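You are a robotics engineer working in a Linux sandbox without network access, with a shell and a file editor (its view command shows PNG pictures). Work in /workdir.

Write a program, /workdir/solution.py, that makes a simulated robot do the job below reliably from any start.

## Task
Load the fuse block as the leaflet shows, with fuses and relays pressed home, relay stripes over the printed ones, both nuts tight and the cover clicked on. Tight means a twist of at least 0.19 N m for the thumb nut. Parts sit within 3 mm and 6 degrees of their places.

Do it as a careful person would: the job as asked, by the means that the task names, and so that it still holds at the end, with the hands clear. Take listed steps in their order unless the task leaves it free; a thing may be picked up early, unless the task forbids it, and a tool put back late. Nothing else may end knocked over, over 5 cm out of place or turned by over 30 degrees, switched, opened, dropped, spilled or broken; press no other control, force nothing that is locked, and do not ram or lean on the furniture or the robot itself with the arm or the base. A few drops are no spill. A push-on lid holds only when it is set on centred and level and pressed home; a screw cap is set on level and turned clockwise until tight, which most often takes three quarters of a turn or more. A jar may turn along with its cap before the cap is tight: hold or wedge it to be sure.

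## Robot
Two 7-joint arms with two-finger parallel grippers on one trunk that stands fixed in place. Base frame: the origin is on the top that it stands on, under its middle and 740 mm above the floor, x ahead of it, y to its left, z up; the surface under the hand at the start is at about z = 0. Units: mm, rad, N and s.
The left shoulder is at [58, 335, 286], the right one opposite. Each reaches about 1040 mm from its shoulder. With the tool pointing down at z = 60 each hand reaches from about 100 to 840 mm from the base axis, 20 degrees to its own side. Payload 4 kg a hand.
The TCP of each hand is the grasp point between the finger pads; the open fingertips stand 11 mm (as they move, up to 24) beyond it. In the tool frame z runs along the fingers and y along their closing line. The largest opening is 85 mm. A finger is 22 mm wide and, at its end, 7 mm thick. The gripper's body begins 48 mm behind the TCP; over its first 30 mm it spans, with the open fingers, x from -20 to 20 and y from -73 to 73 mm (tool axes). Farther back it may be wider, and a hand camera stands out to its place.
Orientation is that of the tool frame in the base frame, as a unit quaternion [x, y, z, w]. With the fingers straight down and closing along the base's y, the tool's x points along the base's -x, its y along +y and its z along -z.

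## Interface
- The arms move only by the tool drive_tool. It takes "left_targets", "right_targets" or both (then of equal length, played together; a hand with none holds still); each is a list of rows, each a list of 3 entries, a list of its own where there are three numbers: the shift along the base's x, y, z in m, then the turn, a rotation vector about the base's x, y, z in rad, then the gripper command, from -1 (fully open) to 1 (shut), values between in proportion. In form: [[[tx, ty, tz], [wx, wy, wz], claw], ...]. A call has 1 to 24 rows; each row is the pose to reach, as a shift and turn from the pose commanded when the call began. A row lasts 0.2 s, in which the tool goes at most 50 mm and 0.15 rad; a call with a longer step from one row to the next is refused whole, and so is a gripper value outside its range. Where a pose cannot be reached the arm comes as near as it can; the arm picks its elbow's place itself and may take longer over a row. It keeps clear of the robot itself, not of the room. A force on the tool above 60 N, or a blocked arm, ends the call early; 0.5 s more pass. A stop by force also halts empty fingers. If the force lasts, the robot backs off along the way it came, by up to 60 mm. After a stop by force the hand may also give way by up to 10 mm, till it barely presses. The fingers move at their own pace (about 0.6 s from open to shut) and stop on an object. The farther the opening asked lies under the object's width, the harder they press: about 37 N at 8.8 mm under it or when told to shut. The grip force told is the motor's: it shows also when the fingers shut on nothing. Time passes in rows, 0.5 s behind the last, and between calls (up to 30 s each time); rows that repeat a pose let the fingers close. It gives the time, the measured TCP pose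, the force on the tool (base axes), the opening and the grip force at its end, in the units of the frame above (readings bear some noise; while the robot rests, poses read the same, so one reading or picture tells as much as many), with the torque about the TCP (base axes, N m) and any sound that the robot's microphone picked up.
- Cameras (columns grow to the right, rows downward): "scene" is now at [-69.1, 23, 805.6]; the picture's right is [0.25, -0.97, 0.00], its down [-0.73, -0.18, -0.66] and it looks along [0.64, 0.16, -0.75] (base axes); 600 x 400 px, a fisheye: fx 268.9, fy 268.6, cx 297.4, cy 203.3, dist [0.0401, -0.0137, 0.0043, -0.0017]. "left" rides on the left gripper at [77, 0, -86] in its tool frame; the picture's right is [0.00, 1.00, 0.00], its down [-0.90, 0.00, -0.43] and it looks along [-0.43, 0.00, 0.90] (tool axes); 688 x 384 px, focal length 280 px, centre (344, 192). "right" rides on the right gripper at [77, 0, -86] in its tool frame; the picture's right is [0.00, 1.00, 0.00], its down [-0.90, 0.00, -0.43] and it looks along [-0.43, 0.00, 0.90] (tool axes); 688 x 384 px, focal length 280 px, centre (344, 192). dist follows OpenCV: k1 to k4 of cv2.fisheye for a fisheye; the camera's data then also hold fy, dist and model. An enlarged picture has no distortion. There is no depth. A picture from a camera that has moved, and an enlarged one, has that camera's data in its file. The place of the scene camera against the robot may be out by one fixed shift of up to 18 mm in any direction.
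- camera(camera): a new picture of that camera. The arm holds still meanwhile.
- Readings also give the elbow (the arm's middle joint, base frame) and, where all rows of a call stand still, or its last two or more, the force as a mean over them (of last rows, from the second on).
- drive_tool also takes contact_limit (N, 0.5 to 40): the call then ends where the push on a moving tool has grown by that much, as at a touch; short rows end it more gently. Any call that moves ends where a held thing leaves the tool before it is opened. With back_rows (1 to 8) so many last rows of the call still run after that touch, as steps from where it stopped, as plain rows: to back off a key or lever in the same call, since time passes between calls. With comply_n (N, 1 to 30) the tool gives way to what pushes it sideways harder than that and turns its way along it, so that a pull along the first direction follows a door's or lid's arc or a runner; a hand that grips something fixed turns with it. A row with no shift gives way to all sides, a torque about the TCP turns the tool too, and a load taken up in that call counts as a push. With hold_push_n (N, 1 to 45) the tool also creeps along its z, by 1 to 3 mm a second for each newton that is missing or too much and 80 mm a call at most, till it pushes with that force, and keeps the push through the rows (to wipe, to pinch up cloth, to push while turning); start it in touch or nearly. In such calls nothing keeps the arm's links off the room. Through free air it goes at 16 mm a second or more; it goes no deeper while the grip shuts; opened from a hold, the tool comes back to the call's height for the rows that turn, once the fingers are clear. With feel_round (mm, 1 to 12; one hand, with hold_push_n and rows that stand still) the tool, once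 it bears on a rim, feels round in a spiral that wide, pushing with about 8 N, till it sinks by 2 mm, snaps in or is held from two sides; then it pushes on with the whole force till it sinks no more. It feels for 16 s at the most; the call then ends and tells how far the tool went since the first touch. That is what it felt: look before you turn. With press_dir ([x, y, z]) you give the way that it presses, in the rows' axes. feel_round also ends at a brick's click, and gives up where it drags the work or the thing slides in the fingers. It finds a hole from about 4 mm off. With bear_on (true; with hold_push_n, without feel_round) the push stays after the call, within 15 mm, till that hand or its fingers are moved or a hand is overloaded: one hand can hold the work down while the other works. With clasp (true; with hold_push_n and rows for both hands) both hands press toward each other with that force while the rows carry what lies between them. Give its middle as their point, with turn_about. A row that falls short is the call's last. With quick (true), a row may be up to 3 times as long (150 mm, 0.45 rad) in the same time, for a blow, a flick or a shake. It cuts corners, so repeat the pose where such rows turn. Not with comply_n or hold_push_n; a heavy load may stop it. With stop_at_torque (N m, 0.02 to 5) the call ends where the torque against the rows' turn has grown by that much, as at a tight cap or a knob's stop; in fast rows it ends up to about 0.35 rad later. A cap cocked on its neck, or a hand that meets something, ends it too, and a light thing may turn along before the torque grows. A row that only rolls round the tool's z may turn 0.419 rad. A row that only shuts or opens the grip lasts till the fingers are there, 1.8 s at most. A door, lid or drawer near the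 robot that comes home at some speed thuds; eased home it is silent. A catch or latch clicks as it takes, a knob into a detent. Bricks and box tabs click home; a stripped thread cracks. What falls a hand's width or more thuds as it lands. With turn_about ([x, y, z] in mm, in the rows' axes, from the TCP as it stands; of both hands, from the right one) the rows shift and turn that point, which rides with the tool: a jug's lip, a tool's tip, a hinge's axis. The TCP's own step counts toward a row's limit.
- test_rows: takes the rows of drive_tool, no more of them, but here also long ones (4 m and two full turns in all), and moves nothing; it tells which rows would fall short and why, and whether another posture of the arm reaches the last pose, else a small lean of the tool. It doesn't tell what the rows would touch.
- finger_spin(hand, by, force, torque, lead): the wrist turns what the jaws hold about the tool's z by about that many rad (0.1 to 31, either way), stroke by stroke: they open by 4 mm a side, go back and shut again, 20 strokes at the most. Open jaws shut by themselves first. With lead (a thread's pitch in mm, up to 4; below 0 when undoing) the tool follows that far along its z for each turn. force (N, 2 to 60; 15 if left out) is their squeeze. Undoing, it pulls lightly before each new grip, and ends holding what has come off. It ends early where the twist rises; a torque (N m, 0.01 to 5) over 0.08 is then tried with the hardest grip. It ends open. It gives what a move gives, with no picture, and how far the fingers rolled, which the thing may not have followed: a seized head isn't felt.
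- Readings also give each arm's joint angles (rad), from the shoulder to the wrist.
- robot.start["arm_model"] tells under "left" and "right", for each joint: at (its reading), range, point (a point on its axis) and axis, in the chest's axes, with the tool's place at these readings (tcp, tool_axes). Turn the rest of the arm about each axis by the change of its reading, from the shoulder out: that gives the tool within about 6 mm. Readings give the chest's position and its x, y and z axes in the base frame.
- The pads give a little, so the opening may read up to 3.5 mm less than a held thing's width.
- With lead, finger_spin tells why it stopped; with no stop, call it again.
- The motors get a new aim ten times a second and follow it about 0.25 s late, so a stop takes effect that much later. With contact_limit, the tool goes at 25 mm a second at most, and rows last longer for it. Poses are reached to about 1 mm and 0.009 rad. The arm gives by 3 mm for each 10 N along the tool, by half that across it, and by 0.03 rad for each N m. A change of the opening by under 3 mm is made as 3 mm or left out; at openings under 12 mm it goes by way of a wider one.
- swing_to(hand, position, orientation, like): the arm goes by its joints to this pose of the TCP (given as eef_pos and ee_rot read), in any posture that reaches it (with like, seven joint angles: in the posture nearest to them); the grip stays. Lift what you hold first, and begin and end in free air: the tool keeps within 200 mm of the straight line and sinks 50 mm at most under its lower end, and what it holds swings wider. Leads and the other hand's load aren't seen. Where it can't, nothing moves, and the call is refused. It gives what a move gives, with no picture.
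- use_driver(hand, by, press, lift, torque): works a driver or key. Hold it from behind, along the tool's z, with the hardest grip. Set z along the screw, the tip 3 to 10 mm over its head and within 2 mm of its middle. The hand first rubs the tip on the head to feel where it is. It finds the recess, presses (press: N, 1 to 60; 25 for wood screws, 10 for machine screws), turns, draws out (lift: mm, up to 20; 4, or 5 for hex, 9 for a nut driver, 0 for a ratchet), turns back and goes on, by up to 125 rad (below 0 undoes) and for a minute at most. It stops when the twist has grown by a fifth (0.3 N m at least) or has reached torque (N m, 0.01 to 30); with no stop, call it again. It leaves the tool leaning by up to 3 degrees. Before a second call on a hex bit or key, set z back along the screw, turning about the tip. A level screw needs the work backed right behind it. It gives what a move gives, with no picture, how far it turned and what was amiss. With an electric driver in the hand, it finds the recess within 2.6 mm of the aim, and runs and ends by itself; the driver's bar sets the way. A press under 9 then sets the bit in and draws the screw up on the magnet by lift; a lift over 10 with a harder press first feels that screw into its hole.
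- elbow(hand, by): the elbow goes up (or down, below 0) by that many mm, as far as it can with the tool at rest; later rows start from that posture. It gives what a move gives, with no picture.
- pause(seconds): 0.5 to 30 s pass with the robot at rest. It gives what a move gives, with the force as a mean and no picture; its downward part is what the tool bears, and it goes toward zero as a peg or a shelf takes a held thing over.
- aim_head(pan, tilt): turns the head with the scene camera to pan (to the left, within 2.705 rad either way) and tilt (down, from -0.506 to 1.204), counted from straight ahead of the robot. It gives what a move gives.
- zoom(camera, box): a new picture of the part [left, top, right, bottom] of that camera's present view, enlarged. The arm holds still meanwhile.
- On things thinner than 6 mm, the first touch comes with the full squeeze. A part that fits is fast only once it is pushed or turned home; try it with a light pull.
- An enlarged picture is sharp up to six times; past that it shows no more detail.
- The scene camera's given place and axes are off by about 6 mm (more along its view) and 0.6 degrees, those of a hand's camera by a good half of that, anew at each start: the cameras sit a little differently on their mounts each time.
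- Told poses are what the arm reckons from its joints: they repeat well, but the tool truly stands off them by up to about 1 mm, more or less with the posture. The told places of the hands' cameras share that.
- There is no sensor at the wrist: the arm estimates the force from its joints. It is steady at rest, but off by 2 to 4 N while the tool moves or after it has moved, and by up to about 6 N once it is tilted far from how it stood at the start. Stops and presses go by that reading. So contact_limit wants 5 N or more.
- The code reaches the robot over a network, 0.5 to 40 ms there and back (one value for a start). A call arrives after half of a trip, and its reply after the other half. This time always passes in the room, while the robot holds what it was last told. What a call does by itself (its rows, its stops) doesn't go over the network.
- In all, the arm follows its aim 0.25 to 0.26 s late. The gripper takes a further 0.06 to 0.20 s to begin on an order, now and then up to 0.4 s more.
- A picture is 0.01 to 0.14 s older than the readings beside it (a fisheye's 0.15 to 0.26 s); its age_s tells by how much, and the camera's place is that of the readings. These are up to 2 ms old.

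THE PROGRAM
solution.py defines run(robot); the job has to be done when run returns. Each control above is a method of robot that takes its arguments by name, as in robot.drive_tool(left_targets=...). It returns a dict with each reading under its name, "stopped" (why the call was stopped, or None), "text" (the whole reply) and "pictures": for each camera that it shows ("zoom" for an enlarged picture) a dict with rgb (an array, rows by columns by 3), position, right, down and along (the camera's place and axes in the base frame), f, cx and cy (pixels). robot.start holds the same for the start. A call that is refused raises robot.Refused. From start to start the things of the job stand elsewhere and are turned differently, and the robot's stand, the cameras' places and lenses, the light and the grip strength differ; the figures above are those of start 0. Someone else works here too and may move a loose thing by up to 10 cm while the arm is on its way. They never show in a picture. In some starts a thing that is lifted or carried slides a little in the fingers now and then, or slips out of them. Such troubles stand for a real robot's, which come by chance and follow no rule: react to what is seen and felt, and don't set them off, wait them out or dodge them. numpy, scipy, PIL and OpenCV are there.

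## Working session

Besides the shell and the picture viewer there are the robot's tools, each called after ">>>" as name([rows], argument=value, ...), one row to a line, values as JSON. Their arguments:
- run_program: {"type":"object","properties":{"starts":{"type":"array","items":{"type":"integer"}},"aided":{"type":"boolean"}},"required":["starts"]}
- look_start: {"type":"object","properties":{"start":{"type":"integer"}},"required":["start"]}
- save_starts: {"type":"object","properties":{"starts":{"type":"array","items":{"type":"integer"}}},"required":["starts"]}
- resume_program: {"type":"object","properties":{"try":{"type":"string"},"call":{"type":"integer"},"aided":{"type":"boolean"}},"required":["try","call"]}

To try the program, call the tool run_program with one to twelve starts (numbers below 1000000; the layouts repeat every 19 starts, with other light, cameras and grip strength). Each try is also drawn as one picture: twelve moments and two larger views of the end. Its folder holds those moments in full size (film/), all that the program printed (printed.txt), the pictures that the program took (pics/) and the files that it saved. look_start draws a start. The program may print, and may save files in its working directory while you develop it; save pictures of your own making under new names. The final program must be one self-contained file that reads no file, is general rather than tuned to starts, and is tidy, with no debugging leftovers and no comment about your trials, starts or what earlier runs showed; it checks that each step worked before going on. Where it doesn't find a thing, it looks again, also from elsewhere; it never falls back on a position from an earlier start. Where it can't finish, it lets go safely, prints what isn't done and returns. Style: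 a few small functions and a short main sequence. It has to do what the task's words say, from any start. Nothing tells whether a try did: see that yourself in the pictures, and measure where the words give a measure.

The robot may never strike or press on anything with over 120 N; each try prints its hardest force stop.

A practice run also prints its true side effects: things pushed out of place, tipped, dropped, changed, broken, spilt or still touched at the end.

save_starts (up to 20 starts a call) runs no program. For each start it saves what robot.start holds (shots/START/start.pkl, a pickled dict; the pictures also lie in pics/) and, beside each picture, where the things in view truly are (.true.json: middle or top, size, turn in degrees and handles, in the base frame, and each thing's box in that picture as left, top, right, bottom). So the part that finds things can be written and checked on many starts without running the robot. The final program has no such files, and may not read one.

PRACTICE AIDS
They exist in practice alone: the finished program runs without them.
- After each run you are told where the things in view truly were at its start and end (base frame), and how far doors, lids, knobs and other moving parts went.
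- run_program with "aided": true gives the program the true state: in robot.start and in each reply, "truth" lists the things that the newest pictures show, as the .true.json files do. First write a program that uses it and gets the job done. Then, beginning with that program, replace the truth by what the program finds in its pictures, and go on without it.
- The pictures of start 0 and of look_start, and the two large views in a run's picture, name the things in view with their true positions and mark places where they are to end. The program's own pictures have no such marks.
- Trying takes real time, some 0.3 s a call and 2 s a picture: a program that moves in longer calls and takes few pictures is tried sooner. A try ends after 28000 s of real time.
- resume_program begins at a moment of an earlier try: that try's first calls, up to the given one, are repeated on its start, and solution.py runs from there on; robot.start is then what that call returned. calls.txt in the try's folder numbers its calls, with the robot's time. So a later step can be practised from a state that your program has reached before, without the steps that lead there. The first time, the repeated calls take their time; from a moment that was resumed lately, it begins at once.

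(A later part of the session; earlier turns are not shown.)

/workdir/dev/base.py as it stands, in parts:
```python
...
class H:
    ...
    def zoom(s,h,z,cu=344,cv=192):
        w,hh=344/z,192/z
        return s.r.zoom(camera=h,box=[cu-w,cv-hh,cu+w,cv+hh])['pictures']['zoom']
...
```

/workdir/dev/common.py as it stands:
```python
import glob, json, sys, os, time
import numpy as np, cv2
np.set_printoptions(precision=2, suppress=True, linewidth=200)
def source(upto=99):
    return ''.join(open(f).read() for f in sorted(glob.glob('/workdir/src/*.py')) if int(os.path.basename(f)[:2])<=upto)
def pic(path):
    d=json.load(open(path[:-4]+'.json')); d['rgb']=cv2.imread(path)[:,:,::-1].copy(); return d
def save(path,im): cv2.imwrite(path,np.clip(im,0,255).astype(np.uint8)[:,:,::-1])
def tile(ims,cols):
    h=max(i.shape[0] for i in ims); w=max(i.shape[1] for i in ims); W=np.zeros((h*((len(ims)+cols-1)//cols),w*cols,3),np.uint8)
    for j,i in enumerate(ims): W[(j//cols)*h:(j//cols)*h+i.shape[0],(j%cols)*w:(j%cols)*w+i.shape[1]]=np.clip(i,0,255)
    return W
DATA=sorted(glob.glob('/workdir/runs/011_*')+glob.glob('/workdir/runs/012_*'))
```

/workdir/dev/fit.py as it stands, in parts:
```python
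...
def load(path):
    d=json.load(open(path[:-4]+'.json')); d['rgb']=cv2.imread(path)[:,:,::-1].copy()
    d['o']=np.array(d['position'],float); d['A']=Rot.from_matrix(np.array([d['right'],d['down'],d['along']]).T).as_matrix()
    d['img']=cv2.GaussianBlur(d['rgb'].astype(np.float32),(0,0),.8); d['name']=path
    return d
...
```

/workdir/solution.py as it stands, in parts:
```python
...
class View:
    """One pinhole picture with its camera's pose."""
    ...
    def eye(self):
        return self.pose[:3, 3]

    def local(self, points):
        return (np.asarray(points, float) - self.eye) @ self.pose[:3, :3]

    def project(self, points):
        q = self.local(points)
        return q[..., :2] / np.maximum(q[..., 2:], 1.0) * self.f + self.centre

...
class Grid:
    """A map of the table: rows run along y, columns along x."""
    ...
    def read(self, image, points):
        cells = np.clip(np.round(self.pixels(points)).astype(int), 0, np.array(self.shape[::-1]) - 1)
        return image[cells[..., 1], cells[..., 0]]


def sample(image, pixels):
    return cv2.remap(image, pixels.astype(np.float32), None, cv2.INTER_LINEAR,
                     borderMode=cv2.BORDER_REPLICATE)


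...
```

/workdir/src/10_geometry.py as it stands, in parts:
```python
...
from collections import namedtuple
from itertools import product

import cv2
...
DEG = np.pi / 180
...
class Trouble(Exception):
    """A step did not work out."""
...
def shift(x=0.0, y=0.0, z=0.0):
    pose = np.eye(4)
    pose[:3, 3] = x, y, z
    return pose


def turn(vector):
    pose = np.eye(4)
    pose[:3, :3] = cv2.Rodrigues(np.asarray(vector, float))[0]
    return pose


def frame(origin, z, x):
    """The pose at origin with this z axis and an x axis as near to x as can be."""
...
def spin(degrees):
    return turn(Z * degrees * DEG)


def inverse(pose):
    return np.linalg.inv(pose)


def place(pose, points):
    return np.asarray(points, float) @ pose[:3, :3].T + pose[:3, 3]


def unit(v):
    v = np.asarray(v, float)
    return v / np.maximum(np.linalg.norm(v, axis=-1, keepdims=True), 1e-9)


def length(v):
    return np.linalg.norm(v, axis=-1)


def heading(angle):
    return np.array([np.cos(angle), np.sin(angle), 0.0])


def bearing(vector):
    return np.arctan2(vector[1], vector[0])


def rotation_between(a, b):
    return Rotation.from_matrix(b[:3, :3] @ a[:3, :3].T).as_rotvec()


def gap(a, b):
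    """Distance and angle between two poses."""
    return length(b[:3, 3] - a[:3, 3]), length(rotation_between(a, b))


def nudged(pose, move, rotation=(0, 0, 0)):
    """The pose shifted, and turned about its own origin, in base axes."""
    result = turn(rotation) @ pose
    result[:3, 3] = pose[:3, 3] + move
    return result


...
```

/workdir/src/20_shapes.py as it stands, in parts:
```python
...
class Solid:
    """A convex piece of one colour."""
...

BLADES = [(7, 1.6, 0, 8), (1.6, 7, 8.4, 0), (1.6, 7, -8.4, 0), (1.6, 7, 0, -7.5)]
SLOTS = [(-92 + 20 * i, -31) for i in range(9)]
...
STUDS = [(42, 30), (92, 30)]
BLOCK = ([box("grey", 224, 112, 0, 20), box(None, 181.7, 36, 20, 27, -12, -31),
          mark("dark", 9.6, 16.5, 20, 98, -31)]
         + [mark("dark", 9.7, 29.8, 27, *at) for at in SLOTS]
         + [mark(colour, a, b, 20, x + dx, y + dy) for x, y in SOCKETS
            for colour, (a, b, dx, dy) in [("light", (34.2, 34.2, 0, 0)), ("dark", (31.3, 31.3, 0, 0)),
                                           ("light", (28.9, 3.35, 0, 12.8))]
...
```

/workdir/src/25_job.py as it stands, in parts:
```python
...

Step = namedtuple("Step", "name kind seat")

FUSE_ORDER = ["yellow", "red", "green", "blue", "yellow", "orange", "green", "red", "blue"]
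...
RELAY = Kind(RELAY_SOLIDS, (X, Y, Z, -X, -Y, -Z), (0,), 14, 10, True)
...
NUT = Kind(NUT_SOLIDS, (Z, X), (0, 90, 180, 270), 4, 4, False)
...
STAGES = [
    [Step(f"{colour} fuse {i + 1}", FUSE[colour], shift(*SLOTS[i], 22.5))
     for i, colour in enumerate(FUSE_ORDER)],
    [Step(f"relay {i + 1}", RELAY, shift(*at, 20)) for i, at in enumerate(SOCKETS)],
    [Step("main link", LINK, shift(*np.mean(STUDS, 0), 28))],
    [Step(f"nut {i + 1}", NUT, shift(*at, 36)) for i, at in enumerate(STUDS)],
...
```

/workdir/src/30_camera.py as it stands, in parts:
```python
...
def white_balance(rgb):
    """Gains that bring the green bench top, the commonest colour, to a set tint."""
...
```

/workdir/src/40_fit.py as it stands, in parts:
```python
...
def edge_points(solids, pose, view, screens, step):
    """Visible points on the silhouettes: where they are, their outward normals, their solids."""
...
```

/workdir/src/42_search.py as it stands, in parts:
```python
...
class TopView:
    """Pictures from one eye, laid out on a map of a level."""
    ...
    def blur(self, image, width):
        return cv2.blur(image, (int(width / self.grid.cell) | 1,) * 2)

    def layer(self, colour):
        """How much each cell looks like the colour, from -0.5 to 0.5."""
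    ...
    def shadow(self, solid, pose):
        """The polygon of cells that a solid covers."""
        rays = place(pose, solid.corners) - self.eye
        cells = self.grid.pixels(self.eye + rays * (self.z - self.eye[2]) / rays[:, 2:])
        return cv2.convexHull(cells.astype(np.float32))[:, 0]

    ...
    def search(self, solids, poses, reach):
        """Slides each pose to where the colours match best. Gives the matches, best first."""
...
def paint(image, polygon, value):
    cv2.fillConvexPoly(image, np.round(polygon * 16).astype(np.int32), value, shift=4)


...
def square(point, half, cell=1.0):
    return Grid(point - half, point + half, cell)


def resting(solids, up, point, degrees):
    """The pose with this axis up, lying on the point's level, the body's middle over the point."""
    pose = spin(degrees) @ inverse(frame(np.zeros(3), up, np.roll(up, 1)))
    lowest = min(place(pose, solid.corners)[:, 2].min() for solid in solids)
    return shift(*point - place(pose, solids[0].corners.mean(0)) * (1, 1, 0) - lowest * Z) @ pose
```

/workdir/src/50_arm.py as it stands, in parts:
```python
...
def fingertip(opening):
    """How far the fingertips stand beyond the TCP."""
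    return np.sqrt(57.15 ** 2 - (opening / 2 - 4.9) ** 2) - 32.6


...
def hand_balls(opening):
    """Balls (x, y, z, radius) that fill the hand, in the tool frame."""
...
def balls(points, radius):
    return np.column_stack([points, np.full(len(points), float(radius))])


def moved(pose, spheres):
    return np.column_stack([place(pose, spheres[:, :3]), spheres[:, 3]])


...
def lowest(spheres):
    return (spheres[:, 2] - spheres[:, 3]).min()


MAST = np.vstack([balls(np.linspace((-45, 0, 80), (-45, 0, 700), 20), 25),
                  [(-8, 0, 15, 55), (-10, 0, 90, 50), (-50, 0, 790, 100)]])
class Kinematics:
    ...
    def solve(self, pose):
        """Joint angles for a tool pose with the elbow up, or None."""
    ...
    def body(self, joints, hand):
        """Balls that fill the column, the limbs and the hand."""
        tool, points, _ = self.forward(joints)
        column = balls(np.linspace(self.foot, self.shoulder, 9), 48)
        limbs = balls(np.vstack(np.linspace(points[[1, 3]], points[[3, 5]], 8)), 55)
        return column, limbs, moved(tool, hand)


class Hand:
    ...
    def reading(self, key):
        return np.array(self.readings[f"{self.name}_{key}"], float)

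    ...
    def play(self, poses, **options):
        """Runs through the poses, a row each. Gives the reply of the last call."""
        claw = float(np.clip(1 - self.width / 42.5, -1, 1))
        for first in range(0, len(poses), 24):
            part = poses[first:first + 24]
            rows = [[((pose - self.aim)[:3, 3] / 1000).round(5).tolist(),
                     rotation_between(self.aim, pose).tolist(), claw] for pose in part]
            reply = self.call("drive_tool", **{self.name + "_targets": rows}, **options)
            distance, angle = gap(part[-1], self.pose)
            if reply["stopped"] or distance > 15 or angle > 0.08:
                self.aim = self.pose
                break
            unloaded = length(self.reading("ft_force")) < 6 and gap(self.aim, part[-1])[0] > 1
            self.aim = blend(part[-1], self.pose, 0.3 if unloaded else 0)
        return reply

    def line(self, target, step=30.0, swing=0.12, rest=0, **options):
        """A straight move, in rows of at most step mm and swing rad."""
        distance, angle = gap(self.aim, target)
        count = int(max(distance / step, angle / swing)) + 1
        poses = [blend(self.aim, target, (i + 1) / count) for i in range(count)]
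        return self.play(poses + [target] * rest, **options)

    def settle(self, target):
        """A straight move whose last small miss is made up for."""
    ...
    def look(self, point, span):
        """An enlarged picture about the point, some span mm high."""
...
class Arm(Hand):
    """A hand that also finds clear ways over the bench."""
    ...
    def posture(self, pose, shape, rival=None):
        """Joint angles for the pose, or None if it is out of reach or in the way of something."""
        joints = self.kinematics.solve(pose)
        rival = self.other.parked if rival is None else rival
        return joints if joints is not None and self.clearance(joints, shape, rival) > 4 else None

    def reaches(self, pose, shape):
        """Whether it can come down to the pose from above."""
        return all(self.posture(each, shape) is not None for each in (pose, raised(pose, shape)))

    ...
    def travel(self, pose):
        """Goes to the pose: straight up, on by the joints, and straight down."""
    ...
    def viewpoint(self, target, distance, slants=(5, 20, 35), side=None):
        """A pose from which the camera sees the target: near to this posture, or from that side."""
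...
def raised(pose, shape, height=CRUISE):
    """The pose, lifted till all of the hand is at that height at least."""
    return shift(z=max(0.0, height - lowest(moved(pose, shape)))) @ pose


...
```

```bash
cd /workdir; cat > src/60_bench.py <<'E'
# ---------------------------------------------------------------- the bench

BENCH_MAP = Grid((-60, -620), (720, 620), 1.5)
LEAFLET_SLOPE = heading(0) * np.cos(55 * DEG) + Z * np.sin(55 * DEG)
Sighting = namedtuple("Sighting", "pose top")


class Bench:
    """The robot, and what it knows of the bench."""

    def __init__(self, robot):
        readings = dict(robot.start)
        self.robot, self.arms = robot, [Arm(robot, name, readings) for name in ("left", "right")]
        self.arms[0].other, self.arms[1].other = self.arms[::-1]
        self.gains, self.offset = white_balance(robot.start["pictures"]["scene"]["rgb"]), np.zeros(3)
        self.block, self.seated, self.blocked = None, [], []
        self.leaflets = self.top = self.space = None
        robot.aim_head(pan=0, tilt=1.1)
        picture = robot.camera(camera="scene")["pictures"]["scene"]
        self.boxes = [fisheye_box(picture, list(product((-20, 300, 660), sides, [0])))
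                      for sides in ((-30, 600), (-600, 30))]

    def loaded(self):
        """The solids of the seated parts, each with its pose."""
        return [(solid, self.block @ step.seat) for step in self.seated for solid in step.kind.solids
                if not solid.flat and solid.colour != "clear"]

    def park(self):
        for arm in self.arms:
            with suppress(Trouble):
                arm.park()
        for arm in self.arms:
            arm.park()

    def survey(self):
        """Maps the table with the head camera. Gives the block as that camera sees it."""
        self.park()
        pictures = [self.robot.zoom(camera="scene", box=each)["pictures"]["zoom"] for each in self.boxes]
        views = [View({**each, "position": each["position"] + self.offset}, self.gains) for each in pictures]
        seen = self.find_block(views)
        self.block = levelled(seen)
        self.leaflets = np.zeros(BENCH_MAP.shape, bool)
        self.top = self.top_view(views, BENCH_MAP)
        self.find_leaflets()
        bare = (self.top.blur(self.top.layer("bare"), 7) > 0.1).astype(np.uint8)
        self.space = cv2.distanceTransform(bare, cv2.DIST_L2, 3) * BENCH_MAP.cell
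        note_survey(self, views)  #dev
        return seen

    def find_block(self, views):
        if self.block is not None:
            pose, quality = search_block(views, self.block, 110, range(-12, 13, 4), self.loaded())
            if quality > 0.45:
                return pose
        pose, quality = search_block(views, shift(320), 420, range(0, 360, 5), [])
        if quality < 0.35:
            raise Trouble("the block is not in sight")
        return pose

    def find_leaflets(self):
        """Large white areas are leaflets that lean back from their near edge."""
        white, width = (self.top.layer("white") > 0.2).astype(np.uint8), np.ones((41, 41))
        white = cv2.morphologyEx(cv2.morphologyEx(white, cv2.MORPH_CLOSE, width), cv2.MORPH_OPEN, width)
        self.leaflets = np.maximum.accumulate(white, 1) > 0
        self.top.hide(self.leaflets)
        feet = [BENCH_MAP.point((white[row].argmax(), row)) for row in range(0, len(white), 8)
                if white[row].any()]
        sheets = [foot + up * LEAFLET_SLOPE for foot in feet for up in range(0, 310, 12)]
        for arm in self.arms:
            arm.room = np.vstack([MAST, balls(np.reshape(sheets, (-1, 3)), 3)])

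    def top_view(self, views, grid, screens=()):
        """A top view in which the leaflets, the block and the robot are blanked out."""
        top = TopView(views, grid, 6)
        blank = BENCH_MAP.read(self.leaflets, grid.points(0)).astype(np.uint8)
        for solid, pose in [(each, self.block) for each in BLOCK[:2]] + self.loaded() + list(screens):
            paint(blank, top.shadow(solid, pose), 1)
        for arm in self.arms:
            for *centre, radius in np.vstack(arm.kinematics.body(arm.joints, arm.shape)[:2]):
                if centre[2] < top.eye[2] - 3 * radius:
                    paint(blank, top.shadow(BALL, shift(*centre) @ np.diag([radius] * 3 + [1])), 1)
        top.hide(blank > 0)
        return top

    def calibrate(self):
        """Finds each camera's error on its mount, from the block."""
        seen = self.survey()
        blocks = []
        for arm in self.arms:
            middle, sightings = place(self.block, (0, 0, 20)), []
            for angle, slant in ((-115, 25), (0, 25), (115, 25), (60, 5), (-60, 5), (180, 15)):
                side = bearing(middle - arm.kinematics.foot) + angle * DEG
                spot = arm.viewpoint(middle, 250, (slant, 40), side)
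                if spot is not None and len(sightings) < 4:
                    arm.travel(spot)
                    view = arm.look(middle, 190)
                    pose, quality = search_block([view], self.block, 45, (-3, 0, 3), arm.fingers())
                    note("calibration view", arm.name, quality)  #dev
                    sightings += [(view, pose)] * int(quality > 0.6)
            if len(sightings) < 3:
                raise Trouble("the hand cameras could not be calibrated")
            arm.correction, block = calibrate(sightings)
            blocks.append(block[:3, 3])
            arm.park()
        self.offset += np.mean(blocks, 0) - seen[:3, 3]
        self.block[:3, 3] = np.mean(blocks, 0)
        note("calibrated", blocks, self.offset)  #dev


def fisheye_box(picture, points):
    """The part of the head camera's picture that holds these points."""
    q = View(picture).local(points)
    pixels = unit(q[:, :2]) * np.arctan2(length(q[:, :2]), q[:, 2])[:, None] * picture["f"]
    return np.append(pixels.min(0), pixels.max(0)) + (picture["cx"], picture["cy"]) * 2


def levelled(pose):
    return shift(*pose[:2, 3]) @ turn(Z * bearing(pose[:, 0]))


def search_block(views, guess, reach, angles, screens):
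    """The block's pose and the quality of its fit."""
    top = TopView(views, square(guess[:3, 3], reach + 140, 2.0), 20)
    best = top.search(BLOCK, [guess @ spin(angle) for angle in angles], reach)[0].pose
    return fit_block(views, best, screens, np.zeros(3), 8)


def fit_block(views, guess, screens, about, depth=3):
    axes = shift(*place(guess, about))
    pose, _ = fit(BLOCK, guess, views, (3, 3, depth, 0.5, 0.5, 1.5), axes, screens, step=4)
    return fit(BLOCK, pose, views, (1, 1, depth / 3, 0.3, 0.3, 0.4), axes, screens, step=4)


# ---------------------------------------------------------------- finding loose parts

def lying(kind, point, fineness):
    """The poses in which a part may lie at the point, turned by so many mm at its rim."""
    angles = np.arange(0, 360, 2 * fineness / kind.size / DEG)
    return [resting(kind.solids, up, point, angle) for up in kind.rests for angle in angles]


def spots(kind, top):
    """Where the top view may show a part of this kind, likeliest first."""
    colour = top.layer(kind.solids[0].colour) + 0.5 * top.seen
    response = top.blur(colour, kind.size / 5 + 6) * (0.3 + top.blur(top.layer("table") > 0, 60))
    matches = []
    while len(matches) < 10 and response.max() > 0.25:
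        cell = cv2.minMaxLoc(response)[3]
        cv2.circle(response, cell, int(0.7 * kind.size / top.grid.cell), 0, -1)
        matches.append(top.search(kind.solids, lying(kind, top.grid.point(cell), 9), 0.35 * kind.size)[0])
    matches.sort(key=lambda match: -match.score)
    note("spots", [(round(m.score), round(m.share, 2), m.pose[:2, 3].round().tolist()) for m in matches])  #dev
    return [place(match.pose, kind.middle) * (1, 1, 0) for match in matches[:4] if match.share > 0.1]


def look_at(bench, point, distance, span):
    """Brings the best placed hand camera over the point. Gives the arm and its view."""
    for arm in sorted(bench.arms, key=lambda arm: abs(length(point - arm.kinematics.foot) - 380)):
        spot = arm.viewpoint(point, distance)
        if spot is not None:
            arm.other.park()
            arm.width = 85
            arm.travel(spot)
            return arm, arm.look(point, span)
    return None, None


def examine(bench, kind, point):
    """Looks closely for a part near the point. Gives the sighting, or None."""
    arm, view = look_at(bench, point, 210 + kind.size / 2, 100 + kind.size)
    if arm is None:
        return None
    top = bench.top_view([view], square(point, 60 + kind.size / 2), arm.fingers())
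    fits = []
    for match in top.search(kind.solids, lying(kind, point, 3.5), 15 + kind.size / 4)[:6]:
        pose, quality = fit(kind.solids, match.pose, [view], (1.5, 1.5, 0.3, 0.5, 0.5, 200 / kind.size))
        fits.append((top.search(kind.solids, [pose], 0)[0], quality))
    match, quality = max(fits, key=lambda each: each[0].score * each[1])
    note_fit("examine", kind, match.pose, view, quality, match.score, match.share)  #dev
    return Sighting(match.pose, top) if quality > 0.5 and match.share > 0.35 else None


def sightings(bench, kind):
    """The loose parts of a kind: first those that the head sees, then those that a sweep finds."""
    def sweep():
        yield bench.top
        points = [np.array([x, y, 0]) for x in (170, 420) for y in (-460, -230, 0, 230, 460)]
        seen = bench.top.blur(bench.top.seen | bench.leaflets, 200)
        for point in sorted(points, key=lambda point: BENCH_MAP.read(seen, point)):
            arm, view = look_at(bench, point, 330, 450)
            if arm is not None:
                yield bench.top_view([view], square(point, 260, 1.5), arm.fingers())

    tried = []
    for top in sweep():
        for point in spots(kind, top):
            if all(length(point - earlier) > 15 for earlier in tried):
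                tried.append(point)
                sighting = examine(bench, kind, point)
                if sighting:
                    yield sighting


E
cat > src/70_plan.py <<'E'
# ---------------------------------------------------------------- choosing grips

Grip = namedtuple("Grip", "tool width")               # the tool's pose in the part's frame
Plan = namedtuple("Plan", "arm pose grip margin landing")
FINGER = 11.0                                         # half the width of a finger


def upward(pose):
    """The part's axis that points up."""
    index = np.abs(pose[2, :3]).argmax()
    return np.eye(3)[index] * np.sign(pose[2, index])


def tumbles(kind, up):
    """How many quarter turns a part needs before a hand, or two, can take it for seating."""
    return max(0, 1 - up[2] - (kind.tips > 10))


def pinch(kind, up, across, flip, lean=0.0, shared=False):
    """A grip from above. A shared one leaves the part's top end to the other hand."""
    along, sine = np.cross(across, up), np.sin(lean * DEG)
    heights, sides = kind.corners @ up, kind.corners @ across
    level = kind.tips if up[2] > 0 else heights.min() + np.ptp(heights) / 2 - 8
    level = max(level, heights.min() + 1 + FINGER * abs(sine))
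    centre = Z * (kind.tips - FINGER - 3) if shared else kind.middle
    tip = up * level + across * (sides.min() + sides.max()) / 2 + along * (centre @ along - 16 * sine)
    z = -up * np.cos(lean * DEG) - along * sine
    return Grip(frame(tip - z * fingertip(np.ptp(sides)), z, flip * along), np.ptp(sides))


def laden(kind, grip):
    """Balls that fill the open hand and the part in it."""
    return np.vstack([hand_balls(min(grip.width + 12, 85)), balls(place(inverse(grip.tool), kind.corners), 0)])


def seating(bench, arm, step, grip):
    """The turn on its seat at which the arm can seat a part in this grip, or None."""
    options = []
    for angle in set(step.kind.turns) & {0, 180}:
        tool, shape = bench.block @ step.seat @ spin(angle) @ grip.tool, laden(step.kind, grip)
        swings = (-35, 0, 35) if step.kind is NUT else (0,)
        if all(arm.reaches(tool @ spin(swing), shape) for swing in swings):
            options.append((abs(arm.kinematics.solve(tool)[6]), angle))
    return min(options)[1] if options else None


def free_spots(bench, near, radius):
    """Points with bare table all round them, the nearest first."""
    points = Grid((80, -500), (560, 520), 30).points(0).reshape(-1, 3)
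    points = points[BENCH_MAP.read(bench.space, points) > radius]
    return points[np.argsort(length(points - near))]


def takes(bench, arm, step, giver):
    """The arm's grips for seating a part that it gets from the giver's grip, the better view first."""
    grips = [pinch(step.kind, Z, Y, flip) for flip in (1, -1)]
    grips.sort(key=lambda grip: -grip.tool[:3, 0] @ giver[:3, 2])
    return [grip for grip in grips if seating(bench, arm, step, grip) is not None]


def meeting(bench, arm, step, grip, near):
    """A pose of the part, over bare table if it can be, at which the other hand can take it."""
    hands = frame(np.zeros(3), grip.tool[:3, 2] - Z, grip.tool[:3, 2] + Z)
    points = [*free_spots(bench, near, 60)[:60:2], *free_spots(bench, near, -1)[::5]]
    for take in takes(bench, arm.other, step, grip.tool):
        for point, angle in product(points, (0, 30, -30)):
            pose = frame(point + 130 * Z, -Z, heading((angle - 90 * arm.side) * DEG)) @ inverse(hands)
            joints = arm.posture(pose @ grip.tool, laden(step.kind, grip))
            if joints is not None and all(
                    arm.other.posture(pose @ shift(z=back) @ take.tool, hand_balls(take.width + 14), joints)
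                    is not None for back in (0, 50)):
                return pose
    return None


def direct_grips(kind, pose):
    """Grips that lead to the seat without putting the part down, each with the part's pose."""
    up = upward(pose)
    if up[2] > 0:
        return [(pose @ spin(angle), pinch(kind, up, Y, flip))
                for angle in kind.turns if angle < 180 for flip in (1, -1)]
    if tumbles(kind, up) == 0:
        return [(pose, pinch(kind, up, np.cross(Z, up), flip, shared=True)) for flip in (1, -1)]
    return []


def leads_on(bench, arm, step, pose, grip):
    """Whether the arm can take the part so, and it or the other arm can then seat it."""
    if not arm.reaches(pose @ grip.tool, laden(step.kind, grip)):
        return False
    if upward(pose)[2] > 0:
        return seating(bench, arm, step, grip) is not None
    return meeting(bench, arm, step, grip, pose[:3, 3]) is not None


def landing(bench, arm, step, pose, grip):
    """A pose on bare table where the arm can put the part for a better grip, or None."""
    kind, shape, now = step.kind, laden(step.kind, grip), tumbles(step.kind, upward(pose))
    ups = [up for up in (X, Y, Z, -X, -Y, -Z)
           if up @ grip.tool[:3, 2] < -0.68 and tumbles(kind, up) < max(now, 1)]
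    for up, point, angle in product(ups, free_spots(bench, pose[:3, 3], 50)[:120:2], range(0, 360, 45)):
        spot = resting(kind.solids, up, point, angle)
        low = np.array([ball[:3] for ball in moved(spot @ grip.tool, shape) if ball[2] - ball[3] < 50])
        if BENCH_MAP.read(bench.space, low).min() > 20 and arm.reaches(spot @ grip.tool, shape) and (
                tumbles(kind, up) or any(leads_on(bench, taker, step, *each)
                                         for taker in bench.arms for each in direct_grips(kind, spot))):
            return spot
    return None


def crowding(kind, sighting, tool, opening):
    """The area of other things under the open fingers."""
    top = sighting.top
    taken = (top.layer("bare") < 0.01).astype(np.uint8)
    own, fingers = np.zeros_like(taken), np.zeros_like(taken)
    for solid in kind.solids:
        paint(own, top.shadow(solid, sighting.pose), 1)
    tip = fingertip(opening)
    for side in (-1, 1):
        corners = [(x, side * (opening / 2 + y), tip - back) for x in (-FINGER, FINGER)
                   for y, back in ((0, 0), (9, 0), (0, 20), (9, 20))]
        paint(fingers, cv2.convexHull(top.grid.pixels(place(tool, corners)).astype(np.float32))[:, 0], 1)
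    return (taken & fingers & (1 - cv2.dilate(own, np.ones((5, 5))))).sum() * top.grid.cell ** 2


def plans(bench, step, sighting, tolerance):
    """Ways to take the part, best first: straight to its seat, or by way of a better place."""
    kind, up = step.kind, upward(sighting.pose)

    def roomy(options):
        for (pose, grip), margin in product(options, (6, 3)):
            tool = pose @ grip.tool
            untried = all(gap(tool, other)[0] > 8 or gap(tool, other)[1] > 0.3 for other in bench.blocked)
            if untried and grip.width < 76 and crowding(kind, sighting, tool, grip.width + 2 * margin) <= tolerance:
                yield pose, grip, margin

    arms = sorted(bench.arms, key=lambda arm: length(sighting.pose[:3, 3] - arm.kinematics.foot))
    for arm, (pose, grip, margin) in product(arms, roomy(direct_grips(kind, sighting.pose))):
        if leads_on(bench, arm, step, pose, grip):
            yield Plan(arm, pose, grip, margin, None)
    for lean in (0, 15, -15, 30, -30, 45, -45):
        options = [(sighting.pose, pinch(kind, up, across, flip, lean))
                   for across in (Y, X, Z) if across @ up == 0 for flip in (1, -1)]
        for arm, (pose, grip, margin) in product(arms, roomy(options)):
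            if arm.reaches(pose @ grip.tool, laden(kind, grip)):
                spot = landing(bench, arm, step, pose, grip)
                if spot is not None:
                    yield Plan(arm, pose, grip, margin, spot)


E
cat > src/80_do.py <<'E'
# ---------------------------------------------------------------- handling parts

def squeeze(arm, kind, grip):
    """Shuts the fingers on a part with full force."""
    if abs(arm.grip(grip.width - 12) - grip.width) > 4:
        raise Trouble("the fingers missed the part")
    arm.load = balls(place(inverse(grip.tool), kind.corners), 0)


def release(arm, width, away=50.0):
    """Opens the fingers a little and draws them back."""
    arm.grip(width + 11)
    arm.load = arm.load[:0]
    arm.line(arm.aim @ shift(z=-away))


def measure(kind, guess, view, spread, axes=None, screens=()):
    """A part's pose from a close view, and the quality of the fit."""
    axes = shift(*place(guess, kind.middle)) @ (np.eye(4) if axes is None else nudged(axes, -axes[:3, 3]))
    pose, _ = fit(kind.solids, guess, [view], spread, axes, screens)
    return fit(kind.solids, pose, [view], np.array(spread) / 2, axes, screens)


def pick(bench, kind, plan):
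    """Takes a resting part and lifts it."""
    arm, grip = plan.arm, plan.grip
    arm.other.park()
    arm.width = grip.width + 2 * plan.margin
    arm.travel(shift(z=55) @ plan.pose @ grip.tool)
    view = arm.look(place(plan.pose, kind.middle), 50 + kind.size)
    pose, quality = measure(kind, plan.pose, view, (2.5, 2.5, 0.5, 0.3, 0.3, 120 / kind.size), None, arm.fingers())
    note_fit("pick", kind, pose, view, quality)  #dev
    if quality < 0.45:
        raise Trouble("the part is no longer there")
    goal = pose @ grip.tool
    arm.line(shift(z=42) @ goal)
    arm.line(goal, step=5, contact_limit=8)
    if gap(arm.pose, goal)[0] > 3.5:
        bench.blocked.append(goal)
        raise Trouble("the fingers came down on something")
    squeeze(arm, kind, grip)
    arm.line(raised(arm.aim, arm.shape), step=20)


def put_down(arm, grip, pose):
    """Lowers the held part on to the table."""
    arm.travel(shift(z=20) @ pose @ grip.tool)
    arm.line(shift(z=-1) @ pose @ grip.tool, step=2, contact_limit=6)
    arm.grip(grip.width + 11)
    arm.load = arm.load[:0]
    arm.line(shift(z=50) @ arm.aim)


def in_hand(holder, kind, grip, view, screens):
    """Where the part in the holder's fingers truly is: it may have slid or tipped between the pads."""
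    tool, best = holder.pose, (None, -1.0)
    for slide, tip in product((0, 5, -5), (0, 14, -14)):
        guess = tool @ shift(z=slide + 15) @ turn(Y * tip * DEG) @ shift(z=-15) @ inverse(grip.tool)
        spread = (2.5, 1.5, 2.5, 0.7, 250 / kind.size, 0.7)
        best = max(best, measure(kind, guess, view, spread, tool, screens), key=lambda each: each[1])
        if best[1] > 0.8:
            break
    note_fit("in hand", kind, best[0], view, best[1], (grip.tool @ inverse(tool) @ best[0]), screens=screens)  #dev
    if best[1] < 0.4:
        raise Trouble("the part is not where it should be in the fingers")
    return best[0]


def by_stripe(pose, view):
    """The relay's pose, turned so that its stripe lies on the white."""
    stripe = np.linspace((-11, 10.5, 26), (11, 10.5, 26), 12)
    return max((pose @ spin(angle) for angle in (0, 90, 180, 270)),
               key=lambda each: np.median(sample(view.rgb, view.project(place(each, stripe))[None])))


def hand_over(bench, giver, step, grip):
    """Passes a lying part to the other hand, which takes it by its top. Gives that hand's grip."""
    taker, kind = giver.other, step.kind
    pose = meeting(bench, giver, step, grip, giver.pose[:3, 3])
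    if pose is None:
        raise Trouble("the hands cannot meet")
    giver.travel(pose @ grip.tool)
    options = [take for take in takes(bench, taker, step, grip.tool)
               if taker.posture(pose @ take.tool, hand_balls(take.width + 14), giver.joints) is not None]
    if not options:
        raise Trouble("the hands cannot meet")
    take = options[0]
    taker.width = take.width + 14
    taker.travel(pose @ shift(z=45) @ take.tool)
    view = taker.look(place(pose, kind.middle), 80)
    pose = in_hand(giver, kind, grip, view, giver.fingers() + taker.fingers())
    if kind is RELAY:
        pose = by_stripe(pose, view)
    taker.line(pose @ shift(z=25) @ take.tool)
    taker.line(pose @ take.tool, step=5, contact_limit=8)
    if gap(taker.pose, pose @ take.tool)[0] > 4:
        taker.line(pose @ shift(z=45) @ take.tool)
        raise Trouble("the hands touched")
    squeeze(taker, kind, take)
    release(giver, grip.width)
    giver.park()
    return take


def sight_seat(bench, arm, step, screens):
    """Looks at the seat, and measures the block anew. Gives the view."""
    view = arm.look(place(bench.block @ step.seat, step.kind.middle), 90 + step.kind.size)
    pose, quality = fit_block([view], bench.block, bench.loaded() + arm.fingers() + screens, step.seat[:3, 3])
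    note_block(bench, pose, view, quality, bench.loaded() + arm.fingers() + screens)  #dev
    if quality < 0.45:
        raise Trouble("the block is no longer there")
    point = step.seat[:3, 3]
    bench.block = shift(*place(pose, point) - place(levelled(pose), point)) @ levelled(pose)
    return view


def insert(bench, arm, step, grip):
    """Brings the held part over its seat and lets it find its way in. Gives the tool's goal."""
    kind, angle = step.kind, seating(bench, arm, step, grip)
    if angle is None:
        raise Trouble("the seat is out of reach")
    seat = step.seat @ spin(angle)
    hover = shift(z=58 - seat[2, 3] - kind.corners[:, 2].min())
    arm.travel(hover @ bench.block @ seat @ grip.tool)
    for miss in [0 * X, 0 * X] + [0.8 * heading(way * DEG) for way in (0, 180, 90, 270)]:
        held = arm.pose @ inverse(grip.tool)
        view = sight_seat(bench, arm, step, [(s, held) for s in kind.solids if s.colour != "clear" and not s.flat])
        grip = Grip(inverse(in_hand(arm, kind, grip, view, arm.fingers())) @ arm.pose, grip.width)
        goal = bench.block @ shift(*miss) @ seat @ grip.tool
        arm.line(hover @ goal)
        if not arm.line(shift(z=kind.mouth + 11) @ goal, step=5, contact_limit=8)["stopped"]:
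            arm.settle(shift(z=kind.mouth + 11) @ goal)
            note("settled", (arm.pose - goal)[:3, 3], gap(arm.pose, goal)[1])  #dev
            arm.line(shift(z=kind.mouth - 3) @ goal, step=1.5, contact_limit=7)
            note("entered", (arm.pose - goal)[:3, 3], arm.reading("ft_force"))  #dev
            if (arm.pose - goal)[2, 3] < kind.mouth:
                return goal
        arm.line(hover @ goal, step=10)
    raise Trouble("the part does not go in")


def seat_part(bench, arm, step, grip):
    """Seats the held part, lets go, and checks it by sight."""
    kind = step.kind
    goal = insert(bench, arm, step, grip)
    reply = arm.line(shift(z=-12 if kind.clicks else -1) @ goal, step=1.5, rest=1,
                     contact_limit=28 if kind.clicks else 6)
    note("pressed", (arm.pose - goal)[:3, 3], arm.reading("ft_force"), "heard" in reply["text"])  #dev
    arm.line(arm.aim + shift(z=max(0.0, (arm.pose - arm.aim)[2, 3])) - np.eye(4))
    release(arm, grip.width, 45)
    view = sight_seat(bench, arm, step, [(s, bench.block @ step.seat) for s in kind.solids
                                         if s.colour != "clear" and not s.flat])
    pose, quality = measure(kind, bench.block @ step.seat, view, (1, 1, 2, 1, 1, 1), None,
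                            bench.loaded() + arm.fingers())
    note_fit("seated", kind, pose, view, quality, inverse(bench.block @ step.seat) @ pose, screens=bench.loaded() + arm.fingers())  #dev
    if quality < 0.4 or gap(pose, bench.block @ step.seat)[0] > 3:
        raise Trouble("the part is not in its seat")
    if kind is NUT:
        tighten(bench, arm, step)


def tighten(bench, arm, step):
    """Screws a nut down in short strokes, which keep the fingers off the link."""
    away = np.sign(step.seat[0, 3] - np.mean(STUDS, 0)[0])
    flip = np.sign((inverse(bench.block) @ arm.pose)[0, 0]) * np.sign(pinch(NUT, Z, Y, 1).tool[0, 0])
    grip = pinch(NUT, Z, Y, flip)

    def tool(angle, lift=0.0):
        return bench.block @ step.seat @ spin(angle) @ shift(3 * away, 0, lift - 4) @ grip.tool

    for stroke in range(66):
        if stroke % 6 == 0:
            arm.line(tool(0, 30))
            sight_seat(bench, arm, step, [(NUT.solids[0], bench.block @ step.seat)])
            arm.line(tool(26, 25))
        arm.line(tool(26), step=6, swing=0.14)
        squeeze(arm, NUT, grip)
        arm.line(tool(26, -6))
        if twist(arm, lambda angle: tool(angle, -6)):
            arm.line(nudged(arm.aim, (tool(0) - arm.aim)[2, 3] * Z))
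            release(arm, grip.width)
            return
        arm.line(nudged(arm.aim, (tool(0) - arm.aim)[2, 3] * Z))
        arm.grip(grip.width + 9)
    raise Trouble("the nut does not come tight")


def twist(arm, tool):
    """One stroke. Tells whether the nut has come tight."""
    slack = arm.reading("moment")[2]
    reply = arm.line(tool(-26), swing=0.07, rest=2, stop_at_torque=0.22)
    angle = 26 + rotation_between(tool(26), arm.pose)[2] / DEG
    note("twist", round(angle), round(slack, 2), arm.reading("moment")[2], arm.reading("ft_force"), reply["stopped"])  #dev
    for _ in range(4):
        if arm.reading("moment")[2] - slack > 0.33:
            return True
        if angle < -24 and arm.reading("moment")[2] - slack < 0.15:
            break
        angle -= 3
        arm.line(tool(angle), rest=2)
        note("probe", round(angle), arm.reading("moment")[2], arm.reading("ft_force"))  #dev
    return False


E
cat > src/90_main.py <<'E'
# ---------------------------------------------------------------- the sequence

def attempt(bench, step, tolerance):
    """Fetches and seats one part. Tells whether it is in; it may only have got to a better place."""
    bench.survey()
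    found = islice(sightings(bench, step.kind), 1)
    plan = next((plan for sighting in found for plan in plans(bench, step, sighting, tolerance)), None)
    if plan is None:
        raise Trouble("no such part is within reach")
    note_plan(step, plan)  #dev
    arm, grip = plan.arm, plan.grip
    pick(bench, step.kind, plan)
    if plan.landing is not None:
        put_down(arm, grip, plan.landing)
        return False
    if upward(plan.pose)[2] < 1:
        arm, grip = arm.other, hand_over(bench, arm, step, grip)
    seat_part(bench, arm, step, grip)
    return True


def let_go(bench):
    """Puts down whatever the hands hold, on bare table."""
    for arm in sorted(bench.arms, key=lambda arm: len(arm.load)):
        with suppress(Trouble):
            if len(arm.load) and arm.opening > arm.width + 5:
                shape = arm.shape
                tools = (nudged(arm.aim, point - arm.aim[:3, 3] + (arm.aim[2, 3] - lowest(moved(arm.aim, shape))) * Z)
                         for point in free_spots(bench, arm.aim[:3, 3], 45))
                tool = next((each for each in tools if arm.reaches(each, shape)), None)
                if tool is not None:
                    put_down(arm, Grip(np.eye(4), arm.opening), tool)
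            arm.load = arm.load[:0]
            arm.grip(min(arm.opening + 8, 85))
            arm.park()


def complete(bench, stage):
    """Does the steps of a stage, coming back to those that fail. Tells whether all are done."""
    for tolerance in (15, 15, 15, 40, 40, 100, 100, 300):
        for step in stage:
            try:
                if step not in bench.seated and any(attempt(bench, step, tolerance) for _ in range(3)):
                    bench.seated.append(step)
            except Trouble as trouble:
                print(f"{step.name}: {trouble}")
                let_go(bench)
    return all(step in bench.seated for step in stage)


def run(robot):
    bench = Bench(robot)
    with suppress(Trouble):
        bench.calibrate()
        all(complete(bench, stage) for stage in STAGES)
    let_go(bench)
    missing = [step.name for stage in STAGES for step in stage if step not in bench.seated]
    print("Not done: " + ", ".join(missing) if missing else "The fuse block is loaded.")
E
python3 - <<'E'
def sub(f,a,b):
    f='/workdir/'+f; s=open(f).read(); assert s.count(a)==1,(f,a,s.count(a)); open(f,'w').write(s.replace(a,b))
sub('src/10_geometry.py','from itertools import product\n','from contextlib import suppress\nfrom itertools import islice, product\n')
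sub('src/42_search.py','''        return cv2.blur(image, (int(width / self.grid.cell) | 1,) * 2)
''','''        return cv2.blur(image.astype(np.float32), (int(width / self.grid.cell) | 1,) * 2)

    def hide(self, cells):
        self.seen, self.layers = self.seen & ~cells, {}
''')
sub('src/20_shapes.py','BLADES = [','BALL = Solid(None, unit([corner for corner in product((-1, 0, 1), repeat=3) if any(corner)]))\nBLADES = [')
sub('src/25_job.py','''Step = namedtuple("Step", "name kind seat")
''','''class Step:
    """A part with its seat on the block."""

    def __init__(self, name, kind, seat):
        self.name, self.kind, self.seat = name, kind, seat

''')
sub('src/50_arm.py','''            if reply["stopped"] or distance > 15 or angle > 0.08:
                self.aim = self.pose
                break
''','''            if reply["stopped"] or distance > 20 or angle > 0.08:
                self.aim = self.pose
                if reply["stopped"] and not options:
                    raise Trouble(reply["stopped"])
                break
''')
sub('src/60_bench.py','''    return np.append(pixels.min(0), pixels.max(0)) + (picture["cx"], picture["cy"]) * 2''','''    return (np.append(pixels.min(0), pixels.max(0)) + (picture["cx"], picture["cy"]) * 2).tolist()''')
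E
cat > dev/hooks.py <<'E'

# ---- development hooks
import time as _time
np.set_printoptions(precision=2, suppress=True, linewidth=250)
_S={'n':0,'calls':0,'truth':None,'t':0,'k':0}
_LOG=open('log.txt','w')
def note(*a):
    print('[%d|%.0f]'%(_S['calls'],_S['t']),*[round(x,2) if isinstance(x,float) else x for x in a],file=_LOG,flush=True)
_print=print
def print(*a,**k):
    _print(*a,**k)
    if 'file' not in k: note('PRINT',*a)
def note_call(arm,control,reply):
    _S['t']=reply.get('time_s',_S['t'])
    if 'truth' in reply: _S['truth']=reply['truth']
    extra=[l for l in reply['text'].splitlines() if not l.split(':')[0].startswith(('left_','right_','chest','head','time_s','truth','left joints','right joints'))]
    if control!='zoom' and (reply['stopped'] or any(extra)): note('  call',arm.name,control,reply['stopped'],' | '.join(extra)[:260])
def _save(tag,im):
    _S['n']+=1; name='d%03d_%s.jpg'%(_S['n'],tag.replace(' ','')); cv2.imwrite(name,np.clip(im,0,255).astype(np.uint8)[:,:,::-1]); return name[:4]
def _overlay(view,solids,pose,screens=()):
    im=np.clip(view.rgb,0,255).astype(np.uint8)
    try: p,n,o=edge_points(solids,pose,view,screens,1.5)
    except ValueError: return im
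    for a in view.project(p): cv2.circle(im,tuple((a*16).astype(int).tolist()),14,(255,0,255),-1,cv2.LINE_AA,4)
    return im
def _short(x):
    return np.append(x[:3,3],np.degrees(rotation_between(np.eye(4),x))).round(1) if getattr(x,'shape',0)==(4,4) else x
def note_fit(tag,kind,pose,view,q,*more,screens=()):
    note(tag,_save(tag,_overlay(view,kind.solids,pose,screens)),'q',float(q),'at',place(pose,kind.middle).round(1),'up',upward(pose),*[_short(m) for m in more])
def note_block(bench,pose,view,q,screens):
    note('block',_save('block',_overlay(view,BLOCK,pose,screens)),'q',float(q),_short(inverse(bench.block)@pose))
def note_survey(bench,views):
    t=bench.top; im=t.rgb*(.35+.65*t.seen[...,None]); note('survey',_save('survey',np.rot90(im)[:,::-1]),_short(bench.block),'cpu',_time.process_time())
def note_plan(step,plan):
    note('PLAN',step.name,plan.arm.name,'w',plan.grip.width,'m',plan.margin,'z',(plan.pose@plan.grip.tool)[:3,2],'landing',None if plan.landing is None else (plan.landing[:3,3].round(),upward(plan.landing)))
class _Count:
    def __init__(s,r): s._r=r
    def __getattr__(s,k):
        f=getattr(s._r,k)
        if k in('start','Refused'): return f
        def g(**a):
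            _S['calls']+=1; return f(**a)
        return g
_run=run
def run(robot): _run(_Count(robot))
E
cat > dev/mk.sh <<'E'
#!/bin/bash
# mk.sh final | mk.sh - | mk.sh extra1.py,extra2.py
cd /workdir; python3 - "$@" <<'P'
import sys; sys.path.insert(0,'dev')
from common import source
a=sys.argv[1]
if a=='final': s=source()
else: s=source(dev=True)+open('dev/hooks.py').read()+''.join(open('dev/'+f).read() for f in a.split(',') if f!='-')
open('solution.py','w').write(s.rstrip()+'\n'); compile(s,'solution.py','exec'); print(len(s.splitlines()),'lines')
P
E
python3 - <<'E'
s=open('/workdir/dev/common.py').read()
a=s.index('def source'); b=s.index('def pic')
s=s[:a]+'''def source(upto=99,dev=False):
    s=''.join(open(f).read() for f in sorted(glob.glob('/workdir/src/*.py')) if int(os.path.basename(f)[:2])<=upto)
    return s if dev else ''.join(l for l in s.splitlines(True) if not l.rstrip().endswith('#dev'))
'''+s[b:]
open('/workdir/dev/common.py','w').write(s)
E
cat > dev/y1.py <<'E'
STAGES[:]=[STAGES[0][:3],STAGES[1][:1]]
_c=complete
def complete(bench,stage):
    for step in stage:
        for _ in range(3):
            try:
                if attempt(bench,step,15): bench.seated.append(step); break
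            except Trouble as t: print(step.name,t); let_go(bench)
    return True
E
dev/mk.sh y1.py
```

```text
1475 lines
```

>>> run_program(starts=[0])

```text
start 0: the program ran to its end; ended at 565 s after 321 calls; force stops 0; side effects: none; picture: runs/022_start0/film.png
truly, at the start (base frame, mm): fuse block middle [329.0, 52.0, 23.0], turned 91.0 degrees; main fuse link middle [446.0, -267.0, 8.0], turned 30.0 degrees; fuse puller middle [177.0, -112.0, 19.0], turned 72.0 degrees; yellow fuse middle [222.0, -29.0, 5.0], turned 156.0 degrees; red fuse middle [65.0, 109.0, 5.0], turned 162.0 degrees; green fuse middle [186.0, 418.0, 5.0], turned -39.0 degrees; blue fuse middle [389.0, 447.0, 5.0], turned 63.0 degrees; yellow fuse middle [463.0, 266.0, 5.0], turned -34.0 degrees; orange fuse middle [407.0, 65.0, 5.0], turned 13.0 degrees; green fuse middle [438.0, 171.0, 5.0], turned -6.0 degrees; red fuse middle [163.0, 125.0, 5.0], turned -83.0 degrees; blue fuse middle [126.0, 280.0, 5.0], turned 42.0 degrees; relay middle [289.0, -298.0, 14.0], turned -2.0 degrees; relay middle [480.0, -164.0, 14.0], turned -128.0 degrees; relay middle [199.0, 91.0, 14.0], turned -101.0 degrees; thumb nut middle [149.0, -5.0, 7.0], turned 159.0 degrees
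truly, at the end (base frame, mm): fuse block middle [329.0, 51.0, 23.0], turned 90.0 degrees; main fuse link middle [446.0, -267.0, 8.0], turned 30.0 degrees; yellow fuse middle [222.0, -29.0, 5.0], turned 156.0 degrees; red fuse middle [65.0, 109.0, 5.0], turned 162.0 degrees; green fuse middle [186.0, 418.0, 5.0], turned -39.0 degrees; blue fuse middle [389.0, 447.0, 5.0], turned 63.0 degrees; yellow fuse middle [361.0, -40.0, 27.0], turned -90.0 degrees; orange fuse middle [407.0, 65.0, 5.0], turned 13.0 degrees; green fuse middle [361.0, 0.0, 31.0], turned -90.0 degrees; red fuse middle [200.0, 184.0, 5.0], turned -91.0 degrees; blue fuse middle [126.0, 280.0, 5.0], turned 42.0 degrees; relay middle [289.0, -302.0, 14.0], turned -3.0 degrees; relay middle [480.0, -164.0, 14.0], turned -128.0 degrees; relay middle [199.0, 89.0, 14.0], turned -102.0 degrees; thumb nut middle [149.0, -5.0, 7.0], turned 159.0 degrees; thumb nut middle [189.0, 60.0, 7.0], turned -172.0 degrees
red fuse 2 the fingers came down on something
red fuse 2 the fingers came down on something
relay 1 the fingers came down on something
relay 1 the fingers came down on something
relay 1 the part is no longer there
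Not done: red fuse 2, relay 1
```

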